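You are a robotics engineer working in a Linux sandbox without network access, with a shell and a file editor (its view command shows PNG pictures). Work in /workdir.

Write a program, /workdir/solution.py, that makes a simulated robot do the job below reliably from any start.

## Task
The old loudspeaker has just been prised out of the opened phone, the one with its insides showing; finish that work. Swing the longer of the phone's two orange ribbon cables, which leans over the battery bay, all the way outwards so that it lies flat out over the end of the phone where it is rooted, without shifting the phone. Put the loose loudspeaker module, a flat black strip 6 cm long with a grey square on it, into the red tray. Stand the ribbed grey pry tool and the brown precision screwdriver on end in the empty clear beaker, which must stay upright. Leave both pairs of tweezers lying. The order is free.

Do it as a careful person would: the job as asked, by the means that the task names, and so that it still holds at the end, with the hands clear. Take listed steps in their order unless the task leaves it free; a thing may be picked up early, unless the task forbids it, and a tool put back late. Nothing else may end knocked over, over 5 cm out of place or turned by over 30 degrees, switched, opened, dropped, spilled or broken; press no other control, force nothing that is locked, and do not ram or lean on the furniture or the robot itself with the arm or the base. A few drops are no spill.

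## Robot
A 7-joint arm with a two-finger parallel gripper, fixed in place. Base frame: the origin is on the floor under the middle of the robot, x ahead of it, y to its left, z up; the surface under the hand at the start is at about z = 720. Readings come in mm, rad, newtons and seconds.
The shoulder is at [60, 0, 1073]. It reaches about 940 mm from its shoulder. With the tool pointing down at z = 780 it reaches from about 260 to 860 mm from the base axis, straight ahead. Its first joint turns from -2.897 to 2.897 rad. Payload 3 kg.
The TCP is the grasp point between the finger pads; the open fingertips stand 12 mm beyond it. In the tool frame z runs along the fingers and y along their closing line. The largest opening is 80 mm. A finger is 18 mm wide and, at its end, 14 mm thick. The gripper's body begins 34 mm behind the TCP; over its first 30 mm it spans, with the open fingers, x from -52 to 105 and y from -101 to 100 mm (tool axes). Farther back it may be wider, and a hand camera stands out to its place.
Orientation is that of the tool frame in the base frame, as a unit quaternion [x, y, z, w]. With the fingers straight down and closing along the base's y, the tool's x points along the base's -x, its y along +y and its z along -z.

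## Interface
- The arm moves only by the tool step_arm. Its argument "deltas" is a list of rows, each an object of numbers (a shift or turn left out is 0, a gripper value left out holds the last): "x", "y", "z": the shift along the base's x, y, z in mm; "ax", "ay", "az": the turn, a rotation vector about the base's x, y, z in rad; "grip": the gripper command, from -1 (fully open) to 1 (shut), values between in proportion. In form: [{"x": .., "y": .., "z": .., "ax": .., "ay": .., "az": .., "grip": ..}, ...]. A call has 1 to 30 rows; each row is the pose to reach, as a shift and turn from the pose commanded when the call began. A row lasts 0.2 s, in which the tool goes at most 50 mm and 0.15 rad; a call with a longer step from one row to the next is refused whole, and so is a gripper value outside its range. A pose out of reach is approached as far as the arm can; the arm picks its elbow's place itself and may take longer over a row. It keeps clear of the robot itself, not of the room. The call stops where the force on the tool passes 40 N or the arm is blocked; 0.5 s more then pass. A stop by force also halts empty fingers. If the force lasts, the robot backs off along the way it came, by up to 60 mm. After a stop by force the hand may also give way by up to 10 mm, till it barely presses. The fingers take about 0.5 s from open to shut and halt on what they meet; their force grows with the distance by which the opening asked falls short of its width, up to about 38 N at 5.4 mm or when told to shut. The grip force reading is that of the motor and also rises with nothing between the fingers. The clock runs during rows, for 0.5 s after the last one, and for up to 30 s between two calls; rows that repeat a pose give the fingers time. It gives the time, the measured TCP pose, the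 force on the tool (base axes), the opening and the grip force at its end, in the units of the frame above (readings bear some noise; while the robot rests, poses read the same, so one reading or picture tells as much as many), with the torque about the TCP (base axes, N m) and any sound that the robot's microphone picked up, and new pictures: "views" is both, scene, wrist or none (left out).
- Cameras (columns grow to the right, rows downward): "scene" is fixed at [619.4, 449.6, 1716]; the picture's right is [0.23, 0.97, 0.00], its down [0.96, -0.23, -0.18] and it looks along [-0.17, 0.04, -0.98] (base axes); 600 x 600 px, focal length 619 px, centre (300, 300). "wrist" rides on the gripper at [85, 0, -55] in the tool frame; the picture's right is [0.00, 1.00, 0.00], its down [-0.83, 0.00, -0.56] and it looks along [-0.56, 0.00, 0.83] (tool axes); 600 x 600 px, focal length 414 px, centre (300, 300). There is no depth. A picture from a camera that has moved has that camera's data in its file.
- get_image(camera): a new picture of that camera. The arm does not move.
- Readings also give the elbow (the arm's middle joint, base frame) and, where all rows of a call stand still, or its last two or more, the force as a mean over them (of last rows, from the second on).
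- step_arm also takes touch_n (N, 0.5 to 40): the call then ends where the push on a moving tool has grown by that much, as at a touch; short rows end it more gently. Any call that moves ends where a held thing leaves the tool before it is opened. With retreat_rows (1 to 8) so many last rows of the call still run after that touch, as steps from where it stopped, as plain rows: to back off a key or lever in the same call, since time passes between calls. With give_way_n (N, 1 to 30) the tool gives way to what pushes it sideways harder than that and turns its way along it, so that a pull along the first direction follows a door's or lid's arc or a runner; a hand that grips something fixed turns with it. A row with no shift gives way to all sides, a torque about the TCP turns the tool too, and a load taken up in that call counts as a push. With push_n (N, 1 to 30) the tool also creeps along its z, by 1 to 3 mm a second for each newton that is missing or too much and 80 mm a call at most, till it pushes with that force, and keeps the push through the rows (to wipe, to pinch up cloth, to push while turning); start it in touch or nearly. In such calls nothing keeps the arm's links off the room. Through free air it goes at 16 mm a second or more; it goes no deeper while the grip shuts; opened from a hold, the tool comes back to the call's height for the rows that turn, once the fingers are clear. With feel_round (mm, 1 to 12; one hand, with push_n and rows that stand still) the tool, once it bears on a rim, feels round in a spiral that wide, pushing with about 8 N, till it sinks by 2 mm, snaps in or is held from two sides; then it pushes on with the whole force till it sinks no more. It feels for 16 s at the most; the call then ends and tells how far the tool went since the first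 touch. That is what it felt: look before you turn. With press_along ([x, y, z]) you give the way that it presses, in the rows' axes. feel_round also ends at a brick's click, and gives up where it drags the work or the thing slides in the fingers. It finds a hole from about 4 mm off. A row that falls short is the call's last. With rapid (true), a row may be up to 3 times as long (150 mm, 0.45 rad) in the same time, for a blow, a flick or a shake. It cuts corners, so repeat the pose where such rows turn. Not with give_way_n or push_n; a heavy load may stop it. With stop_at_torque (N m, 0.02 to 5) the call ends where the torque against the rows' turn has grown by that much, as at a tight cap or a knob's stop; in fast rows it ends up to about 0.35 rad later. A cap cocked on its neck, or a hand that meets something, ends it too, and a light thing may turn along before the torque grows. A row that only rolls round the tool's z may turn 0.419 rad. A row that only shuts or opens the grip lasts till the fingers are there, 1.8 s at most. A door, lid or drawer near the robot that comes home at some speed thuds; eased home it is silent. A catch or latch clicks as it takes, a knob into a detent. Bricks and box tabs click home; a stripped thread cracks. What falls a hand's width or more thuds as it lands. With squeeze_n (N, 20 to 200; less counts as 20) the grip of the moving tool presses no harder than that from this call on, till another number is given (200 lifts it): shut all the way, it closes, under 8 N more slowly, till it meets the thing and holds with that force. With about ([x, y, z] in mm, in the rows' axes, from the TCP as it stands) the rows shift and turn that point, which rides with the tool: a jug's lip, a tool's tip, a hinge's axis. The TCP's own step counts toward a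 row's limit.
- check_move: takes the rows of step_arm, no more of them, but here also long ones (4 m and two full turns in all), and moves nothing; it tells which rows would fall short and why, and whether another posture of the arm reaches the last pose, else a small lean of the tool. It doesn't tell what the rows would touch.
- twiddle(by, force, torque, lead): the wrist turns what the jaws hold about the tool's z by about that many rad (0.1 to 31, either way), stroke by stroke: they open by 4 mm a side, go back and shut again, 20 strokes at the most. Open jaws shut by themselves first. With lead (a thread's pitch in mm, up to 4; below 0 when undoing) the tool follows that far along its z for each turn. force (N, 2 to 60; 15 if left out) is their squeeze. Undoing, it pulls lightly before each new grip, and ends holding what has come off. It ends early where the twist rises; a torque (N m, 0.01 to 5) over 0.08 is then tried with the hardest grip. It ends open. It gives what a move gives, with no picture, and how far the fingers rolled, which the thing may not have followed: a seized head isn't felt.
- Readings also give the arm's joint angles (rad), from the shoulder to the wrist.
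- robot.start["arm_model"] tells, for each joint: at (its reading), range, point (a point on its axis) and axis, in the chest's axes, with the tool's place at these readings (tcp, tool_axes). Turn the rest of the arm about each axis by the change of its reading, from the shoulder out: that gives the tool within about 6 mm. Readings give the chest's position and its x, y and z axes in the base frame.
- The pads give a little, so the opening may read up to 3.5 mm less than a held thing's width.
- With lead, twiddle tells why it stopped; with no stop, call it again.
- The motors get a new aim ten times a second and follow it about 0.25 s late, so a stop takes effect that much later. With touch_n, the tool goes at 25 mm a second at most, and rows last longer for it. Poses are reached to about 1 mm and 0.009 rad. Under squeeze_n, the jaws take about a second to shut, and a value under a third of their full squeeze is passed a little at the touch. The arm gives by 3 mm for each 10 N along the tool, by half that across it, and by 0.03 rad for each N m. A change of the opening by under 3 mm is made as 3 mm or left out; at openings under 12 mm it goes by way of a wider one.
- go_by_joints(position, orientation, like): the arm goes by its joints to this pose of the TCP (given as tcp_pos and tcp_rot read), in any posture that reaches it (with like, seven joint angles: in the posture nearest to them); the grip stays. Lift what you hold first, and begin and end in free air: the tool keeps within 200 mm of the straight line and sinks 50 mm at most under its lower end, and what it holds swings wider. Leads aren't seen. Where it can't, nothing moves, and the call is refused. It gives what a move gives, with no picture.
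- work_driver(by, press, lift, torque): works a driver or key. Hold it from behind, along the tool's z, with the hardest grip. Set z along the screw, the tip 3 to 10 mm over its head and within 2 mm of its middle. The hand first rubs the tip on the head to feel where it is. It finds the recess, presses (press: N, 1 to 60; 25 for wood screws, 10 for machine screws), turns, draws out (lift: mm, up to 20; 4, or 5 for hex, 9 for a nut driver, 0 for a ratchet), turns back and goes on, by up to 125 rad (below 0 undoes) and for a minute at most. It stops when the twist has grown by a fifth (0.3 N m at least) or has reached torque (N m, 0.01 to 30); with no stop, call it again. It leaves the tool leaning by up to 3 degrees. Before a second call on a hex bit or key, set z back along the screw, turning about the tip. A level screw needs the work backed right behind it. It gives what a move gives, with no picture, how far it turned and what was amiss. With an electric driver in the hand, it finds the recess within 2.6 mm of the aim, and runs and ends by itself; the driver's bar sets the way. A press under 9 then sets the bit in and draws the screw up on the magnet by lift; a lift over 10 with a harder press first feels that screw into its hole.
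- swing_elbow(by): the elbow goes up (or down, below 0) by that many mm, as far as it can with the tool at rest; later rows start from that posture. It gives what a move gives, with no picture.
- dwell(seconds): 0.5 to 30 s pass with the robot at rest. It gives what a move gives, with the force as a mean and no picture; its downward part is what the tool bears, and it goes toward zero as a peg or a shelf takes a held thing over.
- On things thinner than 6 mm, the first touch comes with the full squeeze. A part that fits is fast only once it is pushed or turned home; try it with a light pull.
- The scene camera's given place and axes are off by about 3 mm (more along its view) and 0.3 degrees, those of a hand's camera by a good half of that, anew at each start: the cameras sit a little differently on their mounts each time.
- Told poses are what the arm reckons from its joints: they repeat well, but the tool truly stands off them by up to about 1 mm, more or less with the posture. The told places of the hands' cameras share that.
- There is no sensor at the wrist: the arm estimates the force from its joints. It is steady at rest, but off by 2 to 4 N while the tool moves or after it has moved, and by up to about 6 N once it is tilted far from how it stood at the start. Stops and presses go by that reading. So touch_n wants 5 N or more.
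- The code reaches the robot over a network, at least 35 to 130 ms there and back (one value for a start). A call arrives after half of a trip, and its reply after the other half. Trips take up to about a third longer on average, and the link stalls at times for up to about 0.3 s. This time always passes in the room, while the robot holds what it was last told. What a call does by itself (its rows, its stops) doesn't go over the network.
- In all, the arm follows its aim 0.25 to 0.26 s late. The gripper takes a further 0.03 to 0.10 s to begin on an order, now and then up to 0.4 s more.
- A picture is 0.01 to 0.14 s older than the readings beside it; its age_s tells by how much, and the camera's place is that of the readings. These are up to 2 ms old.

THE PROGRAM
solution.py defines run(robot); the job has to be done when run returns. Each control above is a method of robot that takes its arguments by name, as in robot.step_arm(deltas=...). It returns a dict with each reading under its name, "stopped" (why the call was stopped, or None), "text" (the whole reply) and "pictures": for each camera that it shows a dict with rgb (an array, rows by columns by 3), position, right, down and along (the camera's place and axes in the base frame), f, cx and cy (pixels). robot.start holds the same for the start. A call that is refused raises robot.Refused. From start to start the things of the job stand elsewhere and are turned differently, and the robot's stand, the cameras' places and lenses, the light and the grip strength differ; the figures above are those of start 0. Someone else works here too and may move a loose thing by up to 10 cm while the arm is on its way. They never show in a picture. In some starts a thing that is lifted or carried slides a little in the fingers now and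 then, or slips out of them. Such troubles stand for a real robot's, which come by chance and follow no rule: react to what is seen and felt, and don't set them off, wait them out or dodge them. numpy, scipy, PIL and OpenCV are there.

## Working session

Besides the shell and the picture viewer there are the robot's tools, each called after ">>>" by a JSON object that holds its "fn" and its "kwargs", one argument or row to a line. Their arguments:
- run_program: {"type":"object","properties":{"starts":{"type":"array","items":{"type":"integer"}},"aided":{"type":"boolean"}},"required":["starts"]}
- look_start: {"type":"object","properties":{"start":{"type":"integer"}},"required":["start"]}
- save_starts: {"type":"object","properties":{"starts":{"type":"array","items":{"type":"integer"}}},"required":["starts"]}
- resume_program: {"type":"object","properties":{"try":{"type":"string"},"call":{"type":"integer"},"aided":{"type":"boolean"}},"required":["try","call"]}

Start 0 reads:
clock: 0.0
tcp_pos: [492.6, 204.7, 1097.2]
tcp_rot: [-0.001, 1.0, 0.0, 0.0]
ft_force: [0.0, 0.0, 0.0]
wrist_torque: [0.0, 0.0, 0.0]
opening: 80.0
grasp_force: 0.1
joint angles: [0.435, -0.227, 0.007, 2.253, 0.0, 1.114, 0.44]
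elbow: [68.0, 4.9, 1398.9]
chest position: [0.0, 0.1, 1073.0]
chest axes: [[1.0, 0.0, 0.0], [0.0, 1.0, 0.0], [0.0, 0.0, 1.0]]
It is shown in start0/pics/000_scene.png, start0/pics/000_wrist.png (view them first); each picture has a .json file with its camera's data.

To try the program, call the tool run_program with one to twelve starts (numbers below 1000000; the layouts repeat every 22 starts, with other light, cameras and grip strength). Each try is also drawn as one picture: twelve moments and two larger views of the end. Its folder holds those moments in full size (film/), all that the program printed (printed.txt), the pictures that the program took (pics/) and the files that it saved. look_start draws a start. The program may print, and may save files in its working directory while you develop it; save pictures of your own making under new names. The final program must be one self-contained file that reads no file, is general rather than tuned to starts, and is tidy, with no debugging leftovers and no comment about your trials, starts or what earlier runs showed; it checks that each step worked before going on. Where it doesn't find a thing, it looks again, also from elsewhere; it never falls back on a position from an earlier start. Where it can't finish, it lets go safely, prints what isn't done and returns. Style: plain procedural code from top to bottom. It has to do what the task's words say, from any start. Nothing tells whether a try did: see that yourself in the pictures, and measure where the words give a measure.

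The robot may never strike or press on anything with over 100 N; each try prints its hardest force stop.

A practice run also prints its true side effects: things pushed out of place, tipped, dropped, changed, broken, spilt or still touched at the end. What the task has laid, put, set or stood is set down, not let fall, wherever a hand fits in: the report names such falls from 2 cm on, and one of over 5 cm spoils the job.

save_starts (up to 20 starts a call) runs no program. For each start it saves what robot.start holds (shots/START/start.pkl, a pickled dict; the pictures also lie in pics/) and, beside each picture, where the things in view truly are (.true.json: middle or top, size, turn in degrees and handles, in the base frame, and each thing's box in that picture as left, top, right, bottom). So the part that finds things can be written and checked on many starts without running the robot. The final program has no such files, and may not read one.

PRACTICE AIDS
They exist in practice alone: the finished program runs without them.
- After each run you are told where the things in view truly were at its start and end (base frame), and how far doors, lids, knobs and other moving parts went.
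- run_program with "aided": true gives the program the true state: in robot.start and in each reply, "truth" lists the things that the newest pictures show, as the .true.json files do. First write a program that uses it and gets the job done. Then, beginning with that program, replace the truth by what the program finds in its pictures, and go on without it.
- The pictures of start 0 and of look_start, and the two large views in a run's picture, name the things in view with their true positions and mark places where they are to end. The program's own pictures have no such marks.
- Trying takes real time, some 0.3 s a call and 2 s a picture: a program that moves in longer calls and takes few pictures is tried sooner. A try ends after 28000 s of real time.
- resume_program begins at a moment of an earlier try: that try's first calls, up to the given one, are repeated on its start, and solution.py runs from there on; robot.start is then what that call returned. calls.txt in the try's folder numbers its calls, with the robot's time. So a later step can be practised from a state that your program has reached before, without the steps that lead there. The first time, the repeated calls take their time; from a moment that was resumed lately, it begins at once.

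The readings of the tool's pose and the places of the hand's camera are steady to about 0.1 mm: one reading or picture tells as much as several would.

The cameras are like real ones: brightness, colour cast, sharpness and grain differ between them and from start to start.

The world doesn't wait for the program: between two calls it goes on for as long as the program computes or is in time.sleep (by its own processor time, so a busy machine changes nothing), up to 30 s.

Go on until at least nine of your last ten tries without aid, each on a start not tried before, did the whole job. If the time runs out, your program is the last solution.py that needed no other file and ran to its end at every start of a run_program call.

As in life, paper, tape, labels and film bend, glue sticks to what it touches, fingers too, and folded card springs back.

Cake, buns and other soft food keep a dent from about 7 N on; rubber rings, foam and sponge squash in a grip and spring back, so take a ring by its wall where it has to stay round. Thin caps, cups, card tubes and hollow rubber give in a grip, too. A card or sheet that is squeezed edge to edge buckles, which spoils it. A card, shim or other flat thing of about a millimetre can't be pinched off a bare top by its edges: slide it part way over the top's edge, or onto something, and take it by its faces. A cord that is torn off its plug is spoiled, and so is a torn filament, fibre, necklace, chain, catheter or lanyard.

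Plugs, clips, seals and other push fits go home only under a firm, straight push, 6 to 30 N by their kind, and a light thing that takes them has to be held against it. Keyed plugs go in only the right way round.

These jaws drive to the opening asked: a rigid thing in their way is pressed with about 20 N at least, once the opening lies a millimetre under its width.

```bash
cd /workdir; ls -laR . | head -50; cat start0/pics/*.json; nproc; free -g; python3 -c "import sys, numpy, scipy, cv2, PIL; print(sys.version, numpy.__version__, scipy.__version__, cv2.__version__, PIL.__version__)"
```

```text
.:
total 16
drwxr-xr-x  4 agent agent 4096 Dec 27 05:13 .
drwxr-xr-x 22 root  root  4096 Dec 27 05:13 ..
drwxr-xr-x  2 agent agent 4096 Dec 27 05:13 pics
drwxr-xr-x  3 agent agent 4096 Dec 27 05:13 start0

./pics:
total 8
drwxr-xr-x 2 agent agent 4096 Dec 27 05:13 .
drwxr-xr-x 4 agent agent 4096 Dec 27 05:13 ..

./start0:
total 12
drwxr-xr-x 3 agent agent 4096 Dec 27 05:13 .
drwxr-xr-x 4 agent agent 4096 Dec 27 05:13 ..
drwxr-xr-x 2 agent agent 4096 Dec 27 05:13 pics

./start0/pics:
total 1184
drwxr-xr-x 2 agent agent   4096 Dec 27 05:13 .
drwxr-xr-x 3 agent agent   4096 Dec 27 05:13 ..
-rw-r--r-- 1 agent agent    195 Jan  1  1970 000_scene.json
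-rw-r--r-- 1 agent agent 666249 Jan  1  1970 000_scene.png
-rw-r--r-- 1 agent agent    195 Jan  1  1970 000_wrist.json
-rw-r--r-- 1 agent agent 527996 Jan  1  1970 000_wrist.png
{"position": [619.4, 449.6, 1716.0], "right": [0.2304, 0.9731, 0.0], "down": [0.9573, -0.2267, -0.1795], "along": [-0.1747, 0.0414, -0.9838], "f": 619.0, "cx": 300.0, "cy": 300.0, "age_s": 0.101}{"position": [406.8, 204.2, 1152.3], "right": [-0.0011, 1.0, -0.0008], "down": [0.8259, 0.0013, 0.5638], "along": [0.5638, -0.0001, -0.8259], "f": 414.5, "cx": 300.0, "cy": 300.0, "age_s": 0.094}2
               total        used        free      shared  buff/cache   available
Mem:               3           0           3           0           0           3
Swap:              0           0           0
3.13.15 (main, Aug  5 2026, 12:25:43) [GCC 15.3.0] 2.3.5 1.16.1 4.12.0 12.3.0
```

View /workdir/start0/pics/000_scene.png

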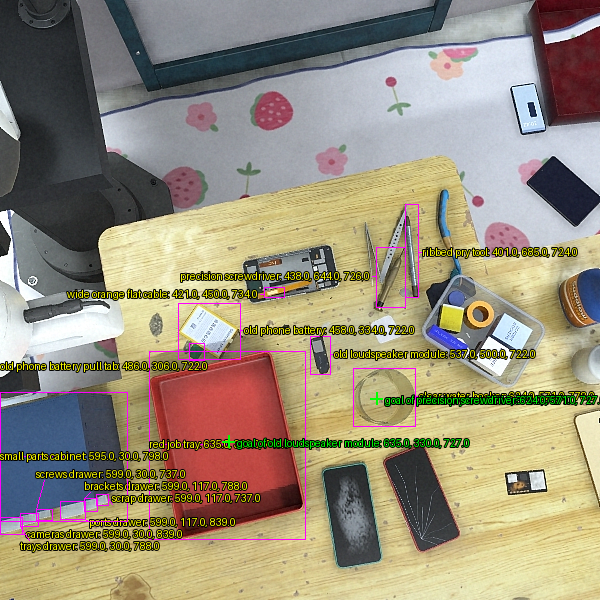

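View /workdir/start0/pics/000_wrist.png

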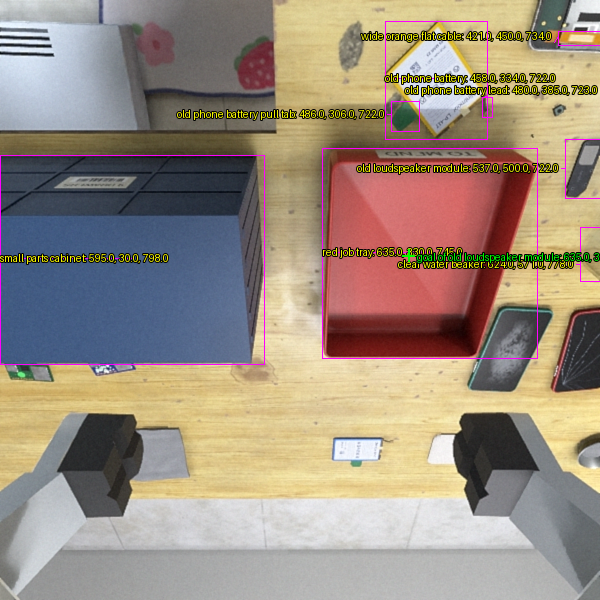

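>>> {"fn": "save_starts", "kwargs": {
  "starts": [0,1,2,3,4,5,6,7,8,9,10,11,12,13,14,15,16,17,18,19]
}}

```text
shots/0: start.pkl, pics/000_scene.true.json, pics/000_wrist.true.json
shots/1: start.pkl, pics/000_scene.true.json, pics/000_wrist.true.json
shots/2: start.pkl, pics/000_scene.true.json, pics/000_wrist.true.json
shots/3: start.pkl, pics/000_scene.true.json, pics/000_wrist.true.json
shots/4: start.pkl, pics/000_scene.true.json, pics/000_wrist.true.json
shots/5: start.pkl, pics/000_scene.true.json, pics/000_wrist.true.json
shots/6: start.pkl, pics/000_scene.true.json, pics/000_wrist.true.json
shots/7: start.pkl, pics/000_scene.true.json, pics/000_wrist.true.json
shots/8: start.pkl, pics/000_scene.true.json, pics/000_wrist.true.json
shots/9: start.pkl, pics/000_scene.true.json, pics/000_wrist.true.json
shots/10: start.pkl, pics/000_scene.true.json, pics/000_wrist.true.json
shots/11: start.pkl, pics/000_scene.true.json, pics/000_wrist.true.json
shots/12: start.pkl, pics/000_scene.true.json, pics/000_wrist.true.json
shots/13: start.pkl, pics/000_scene.true.json, pics/000_wrist.true.json
shots/14: start.pkl, pics/000_scene.true.json, pics/000_wrist.true.json
shots/15: start.pkl, pics/000_scene.true.json, pics/000_wrist.true.json
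shots/16: start.pkl, pics/000_scene.true.json, pics/000_wrist.true.json
shots/17: start.pkl, pics/000_scene.true.json, pics/000_wrist.true.json
shots/18: start.pkl, pics/000_scene.true.json, pics/000_wrist.true.json
shots/19: start.pkl, pics/000_scene.true.json, pics/000_wrist.true.json
```

>>> {"fn": "save_starts", "kwargs": {
  "starts": [20,21,22,23,24,25,26,27,28,29,30,31,32,33,34,35,36,37,38,39]
}}

```text
shots/20: start.pkl, pics/000_scene.true.json, pics/000_wrist.true.json
shots/21: start.pkl, pics/000_scene.true.json, pics/000_wrist.true.json
shots/22: start.pkl, pics/000_scene.true.json, pics/000_wrist.true.json
shots/23: start.pkl, pics/000_scene.true.json, pics/000_wrist.true.json
shots/24: start.pkl, pics/000_scene.true.json, pics/000_wrist.true.json
shots/25: start.pkl, pics/000_scene.true.json, pics/000_wrist.true.json
shots/26: start.pkl, pics/000_scene.true.json, pics/000_wrist.true.json
shots/27: start.pkl, pics/000_scene.true.json, pics/000_wrist.true.json
shots/28: start.pkl, pics/000_scene.true.json, pics/000_wrist.true.json
shots/29: start.pkl, pics/000_scene.true.json, pics/000_wrist.true.json
shots/30: start.pkl, pics/000_scene.true.json, pics/000_wrist.true.json
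shots/31: start.pkl, pics/000_scene.true.json, pics/000_wrist.true.json
shots/32: start.pkl, pics/000_scene.true.json, pics/000_wrist.true.json
shots/33: start.pkl, pics/000_scene.true.json, pics/000_wrist.true.json
shots/34: start.pkl, pics/000_scene.true.json, pics/000_wrist.true.json
shots/35: start.pkl, pics/000_scene.true.json, pics/000_wrist.true.json
shots/36: start.pkl, pics/000_scene.true.json, pics/000_wrist.true.json
shots/37: start.pkl, pics/000_scene.true.json, pics/000_wrist.true.json
shots/38: start.pkl, pics/000_scene.true.json, pics/000_wrist.true.json
shots/39: start.pkl, pics/000_scene.true.json, pics/000_wrist.true.json
```

```bash
cd /workdir; ls -la shots/0 shots/0/pics; python3 -c "
import json,pickle
for f in ['scene','wrist']:
    t=json.load(open(f'shots/0/pics/000_{f}.true.json'))
    print(type(t))
    for x in (t if isinstance(t,list) else t.items()): print(x)
s=pickle.load(open('shots/0/start.pkl','rb'))
for k,v in s.items():
    if k=='pictures':
        for c,p in v.items(): print(c,{a:(b if a!='rgb' else b.shape) for a,b in p.items()})
    else: print(k,v)
"
```

```text
shots/0:
total 2124
drwxr-xr-x  3 agent agent    4096 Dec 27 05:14 .
drwxr-xr-x 42 agent agent    4096 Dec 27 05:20 ..
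drwxr-xr-x  2 agent agent    4096 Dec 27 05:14 pics
-rw-r--r--  1 agent agent 2162683 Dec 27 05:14 start.pkl

shots/0/pics:
total 1204
drwxr-xr-x 2 agent agent   4096 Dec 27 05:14 .
drwxr-xr-x 3 agent agent   4096 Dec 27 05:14 ..
-rw-r--r-- 1 agent agent    195 Jan  1  1970 000_scene.json
-rw-r--r-- 1 agent agent 657119 Jan  1  1970 000_scene.png
-rw-r--r-- 1 agent agent   3122 Jan  1  1970 000_scene.true.json
-rw-r--r-- 1 agent agent    195 Jan  1  1970 000_wrist.json
-rw-r--r-- 1 agent agent 547006 Jan  1  1970 000_wrist.png
-rw-r--r-- 1 agent agent   2927 Jan  1  1970 000_wrist.true.json
<class 'dict'>
('time_s', 0.0)
('things', [{'name': 'wide orange flat cable', 'centre': [421.0, 450.0, 734.0], 'moves': 'turns', 'axis': [-0.99, -0.13, 0.0], 'pivot': [421.0, 433.0, 727.0], 'now': 158.0, 'shut_open': [0.0, 180.0], 'box': [264, 287, 284, 297]}, {'name': 'old loudspeaker module', 'centre': [537.0, 500.0, 722.0], 'size': [21.0, 59.0, 3.0], 'yaw': -90.0, 'tilt': 0, 'foot_top_z': [720.0, 723.0], 'box': [310, 336, 330, 374]}, {'name': 'red job tray', 'centre': [635.0, 330.0, 745.0], 'size': [190.0, 240.0, 50.0], 'yaw': -90.0, 'tilt': 0, 'foot_top_z': [720.0, 770.0], 'box': [149, 351, 305, 539]}, {'name': 'ribbed pry tool', 'centre': [401.0, 685.0, 724.0], 'size': [160.0, 9.0, 9.0], 'yaw': 171.0, 'tilt': 0, 'foot_top_z': [720.0, 729.0], 'box': [405, 204, 418, 297]}, {'name': 'clear water beaker', 'centre': [624.0, 571.0, 778.0], 'size': [80.0, 78.0, 115.0], 'yaw': -81.0, 'tilt': 0, 'foot_top_z': [720.0, 835.0], 'box': [353, 368, 415, 426]}, {'name': 'precision screwdriver', 'centre': [438.0, 644.0, 726.0], 'size': [109.0, 12.0, 12.0], 'yaw': -37.0, 'tilt': 1, 'foot_top_z': [719.0, 734.0], 'box': [376, 247, 405, 307]}, {'name': 'ports drawer', 'centre': [599.0, 117.0, 839.0],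 'handles': [[676.0, 117.0, 836.0]], 'moves': 'slides', 'axis': [1.0, 0.0, 0.0], 'now': 0.0, 'shut_open': [0.0, 105.0], 'box': [60, 501, 85, 519]}, {'name': 'cameras drawer', 'centre': [599.0, 30.0, 839.0], 'handles': [[676.0, 30.0, 836.0]], 'moves': 'slides', 'axis': [1.0, 0.0, 0.0], 'now': 0.0, 'shut_open': [0.0, 105.0], 'box': [0, 517, 22, 534]}, {'name': 'brackets drawer', 'centre': [599.0, 117.0, 788.0], 'handles': [[676.0, 117.0, 785.0]], 'moves': 'slides', 'axis': [1.0, 0.0, 0.0], 'now': 0.0, 'shut_open': [0.0, 105.0], 'box': [84, 498, 97, 511]}, {'name': 'small parts cabinet', 'centre': [595.0, 30.0, 798.0], 'size': [264.0, 140.0, 156.0], 'yaw': 90.0, 'tilt': 0, 'foot_top_z': [720.0, 876.0], 'box': [0, 392, 127, 521]}, {'name': 'trays drawer', 'centre': [599.0, 30.0, 788.0], 'handles': [[676.0, 30.0, 785.0]], 'moves': 'slides', 'axis': [1.0, 0.0, 0.0], 'now': 0.0, 'shut_open': [0.0, 105.0], 'box': [20, 513, 38, 526]}, {'name': 'scrap drawer', 'centre': [599.0, 117.0, 737.0], 'handles': [[676.0, 117.0, 734.0]], 'moves': 'slides', 'axis': [1.0, 0.0, 0.0], 'now': 0.0, 'shut_open': [0.0, 105.0], 'box': [96, 494, 108, 505]}, {'name': 'old phone battery pull tab', 'centre': [486.0, 306.0, 722.0], 'moves': 'turns', 'axis': [-0.71, -0.7, 0.0], 'pivot': [477.0, 312.0, 724.0], 'now': -9.0, 'shut_open': [-9.0, 180.0], 'box': [189, 343, 204, 360]}, {'name': 'old phone battery', 'centre': [458.0, 334.0, 722.0], 'size': [81.0, 58.0, 4.0], 'yaw': -136.0, 'tilt': 0, 'foot_top_z': [720.0, 724.0], 'box': [178, 303, 240, 359]}, {'name': 'screws drawer', 'centre': [599.0, 30.0, 737.0], 'handles': [[676.0, 30.0, 734.0]], 'moves': 'slides', 'axis': [1.0, 0.0, 0.0], 'now': 0.0, 'shut_open': [0.0, 105.0], 'box': [36, 509, 52, 520]}, {'name': 'old phone battery lead', 'centre': [480.0, 385.0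, 723.0], 'moves': 'turns', 'axis': [0.7, -0.71, 0.0], 'pivot': [487.0, 363.0, 723.0], 'now': -0.1, 'shut_open': [-10.0, 170.0]}])
<class 'dict'>
('time_s', 0.0)
('things', [{'name': 'wide orange flat cable', 'centre': [421.0, 450.0, 734.0], 'moves': 'turns', 'axis': [-0.99, -0.13, 0.0], 'pivot': [421.0, 433.0, 727.0], 'now': 158.0, 'shut_open': [0.0, 180.0], 'box': [558, 31, 600, 45]}, {'name': 'old loudspeaker module', 'centre': [537.0, 500.0, 722.0], 'size': [21.0, 59.0, 3.0], 'yaw': -90.0, 'tilt': 0, 'foot_top_z': [720.0, 723.0], 'box': [565, 139, 600, 198]}, {'name': 'red job tray', 'centre': [635.0, 330.0, 745.0], 'size': [190.0, 240.0, 50.0], 'yaw': -90.0, 'tilt': 0, 'foot_top_z': [720.0, 770.0], 'box': [322, 148, 537, 358]}, {'name': 'ribbed pry tool', 'centre': [401.0, 685.0, 724.0], 'size': [160.0, 9.0, 9.0], 'yaw': 171.0, 'tilt': 0, 'foot_top_z': [720.0, 729.0]}, {'name': 'clear water beaker', 'centre': [624.0, 571.0, 778.0], 'size': [80.0, 78.0, 115.0], 'yaw': -81.0, 'tilt': 0, 'foot_top_z': [720.0, 835.0], 'box': [580, 227, 600, 281]}, {'name': 'precision screwdriver', 'centre': [438.0, 644.0, 726.0], 'size': [109.0, 12.0, 12.0], 'yaw': -37.0, 'tilt': 1, 'foot_top_z': [719.0, 734.0]}, {'name': 'ports drawer', 'centre': [599.0, 117.0, 839.0], 'handles': [[676.0, 117.0, 836.0]], 'moves': 'slides', 'axis': [1.0, 0.0, 0.0], 'now': 0.0, 'shut_open': [0.0, 105.0]}, {'name': 'cameras drawer', 'centre': [599.0, 30.0, 839.0], 'handles': [[676.0, 30.0, 836.0]], 'moves': 'slides', 'axis': [1.0, 0.0, 0.0], 'now': 0.0, 'shut_open': [0.0, 105.0]}, {'name': 'brackets drawer', 'centre': [599.0, 117.0, 788.0], 'handles': [[676.0, 117.0, 785.0]], 'moves': 'slides', 'axis': [1.0, 0.0, 0.0], 'now': 0.0, 'shut_open': [0.0, 105.0]}, {'name': 'small parts cabinet', 'centre': [595.0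, 30.0, 798.0], 'size': [264.0, 140.0, 156.0], 'yaw': 90.0, 'tilt': 0, 'foot_top_z': [720.0, 876.0], 'box': [0, 155, 264, 364]}, {'name': 'trays drawer', 'centre': [599.0, 30.0, 788.0], 'handles': [[676.0, 30.0, 785.0]], 'moves': 'slides', 'axis': [1.0, 0.0, 0.0], 'now': 0.0, 'shut_open': [0.0, 105.0]}, {'name': 'scrap drawer', 'centre': [599.0, 117.0, 737.0], 'handles': [[676.0, 117.0, 734.0]], 'moves': 'slides', 'axis': [1.0, 0.0, 0.0], 'now': 0.0, 'shut_open': [0.0, 105.0]}, {'name': 'old phone battery pull tab', 'centre': [486.0, 306.0, 722.0], 'moves': 'turns', 'axis': [-0.71, -0.7, 0.0], 'pivot': [477.0, 312.0, 724.0], 'now': -9.0, 'shut_open': [-9.0, 180.0], 'box': [391, 101, 419, 131]}, {'name': 'old phone battery', 'centre': [458.0, 334.0, 722.0], 'size': [81.0, 58.0, 4.0], 'yaw': -136.0, 'tilt': 0, 'foot_top_z': [720.0, 724.0], 'box': [385, 21, 487, 139]}, {'name': 'screws drawer', 'centre': [599.0, 30.0, 737.0], 'handles': [[676.0, 30.0, 734.0]], 'moves': 'slides', 'axis': [1.0, 0.0, 0.0], 'now': 0.0, 'shut_open': [0.0, 105.0]}, {'name': 'old phone battery lead', 'centre': [480.0, 385.0, 723.0], 'moves': 'turns', 'axis': [0.7, -0.71, 0.0], 'pivot': [487.0, 363.0, 723.0], 'now': -0.1, 'shut_open': [-10.0, 170.0], 'box': [482, 97, 492, 117]}])
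stopped None
text clock: 0.0
tcp_pos: [492.6, 204.7, 1097.2]
tcp_rot: [-0.001, 1.0, 0.0, 0.0]
ft_force: [0.0, 0.0, 0.0]
wrist_torque: [0.0, 0.0, 0.0]
opening: 80.0
grasp_force: 0.1
joint angles: [0.435, -0.227, 0.007, 2.253, 0.0, 1.114, 0.44]
elbow: [68.0, 4.9, 1398.9]
chest position: [0.0, 0.1, 1073.0]
chest axes: [[1.0, 0.0, 0.0], [0.0, 1.0, 0.0], [0.0, 0.0, 1.0]]
clock 0.0
tcp_pos [492.6, 204.7, 1097.2]
tcp_rot [-0.001, 1.0, 0.0, 0.0]
ft_force [0.0, 0.0, 0.0]
wrist_torque [0.0, 0.0, 0.0]
opening 80.0
grasp_force 0.1
joint angles [0.435, -0.227, 0.007, 2.253, 0.0, 1.114, 0.44]
elbow [68.0, 4.9, 1398.9]
chest position [0.0, 0.1, 1073.0]
chest axes [[1.0, 0.0, 0.0], [0.0, 1.0, 0.0], [0.0, 0.0, 1.0]]
scene {'position': array([ 619.4,  449.6, 1716. ]), 'right': array([0.2304, 0.9731, 0.    ]), 'down': array([ 0.9573, -0.2267, -0.1795]), 'along': array([-0.1747,  0.0414, -0.9838]), 'f': 619.0, 'cx': 300.0, 'cy': 300.0, 'age_s': 0.101, 'rgb': (600, 600, 3)}
wrist {'position': array([ 406.8,  204.2, 1152.3]), 'right': array([-1.1e-03,  1.0e+00, -8.0e-04]), 'down': array([0.8259, 0.0013, 0.5638]), 'along': array([ 5.638e-01, -1.000e-04, -8.259e-01]), 'f': 414.5, 'cx': 300.0, 'cy': 300.0, 'age_s': 0.094, 'rgb': (600, 600, 3)}
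arm_model {'at': [0.43406, -0.22619, 0.00733, 2.25392, 0.0007, 1.11369, 0.43912], 'range': [[-2.86234, 2.86234], [-1.72788, 1.72788], [-2.86234, 2.86234], [0.10472, 3.03687], [-2.86234, 2.86234], [-0.57596, 3.12414], [-3.64774, 2.07694]], 'point': [[60.0, 0.0, 0.0], [60.0, 0.0, 0.0], [-4.3, -29.8, 308.0], [68.4, 4.6, 326.5], [413.0, 167.1, 231.1], [413.0, 167.1, 231.1], [492.6, 204.6, 124.1]], 'axis': [[0.0, 0.0, 1.0], [-0.4205, 0.9073, 0.0], [-0.2035, -0.0943, 0.9745], [-0.427, 0.9043, -0.0016], [0.8118, 0.3825, -0.4411], [-0.4267, 0.9044, -0.0009], [0.0006, -0.0008, -1.0]], 'slides': [False, False, False, False, False, False, False], 'tcp': [492.7, 204.5, 24.1], 'tool_axes': [[-1.0, -0.0017, -0.0006], [-0.0017, 1.0, -0.0008], [0.0006, -0.0008, -1.0]]}
```

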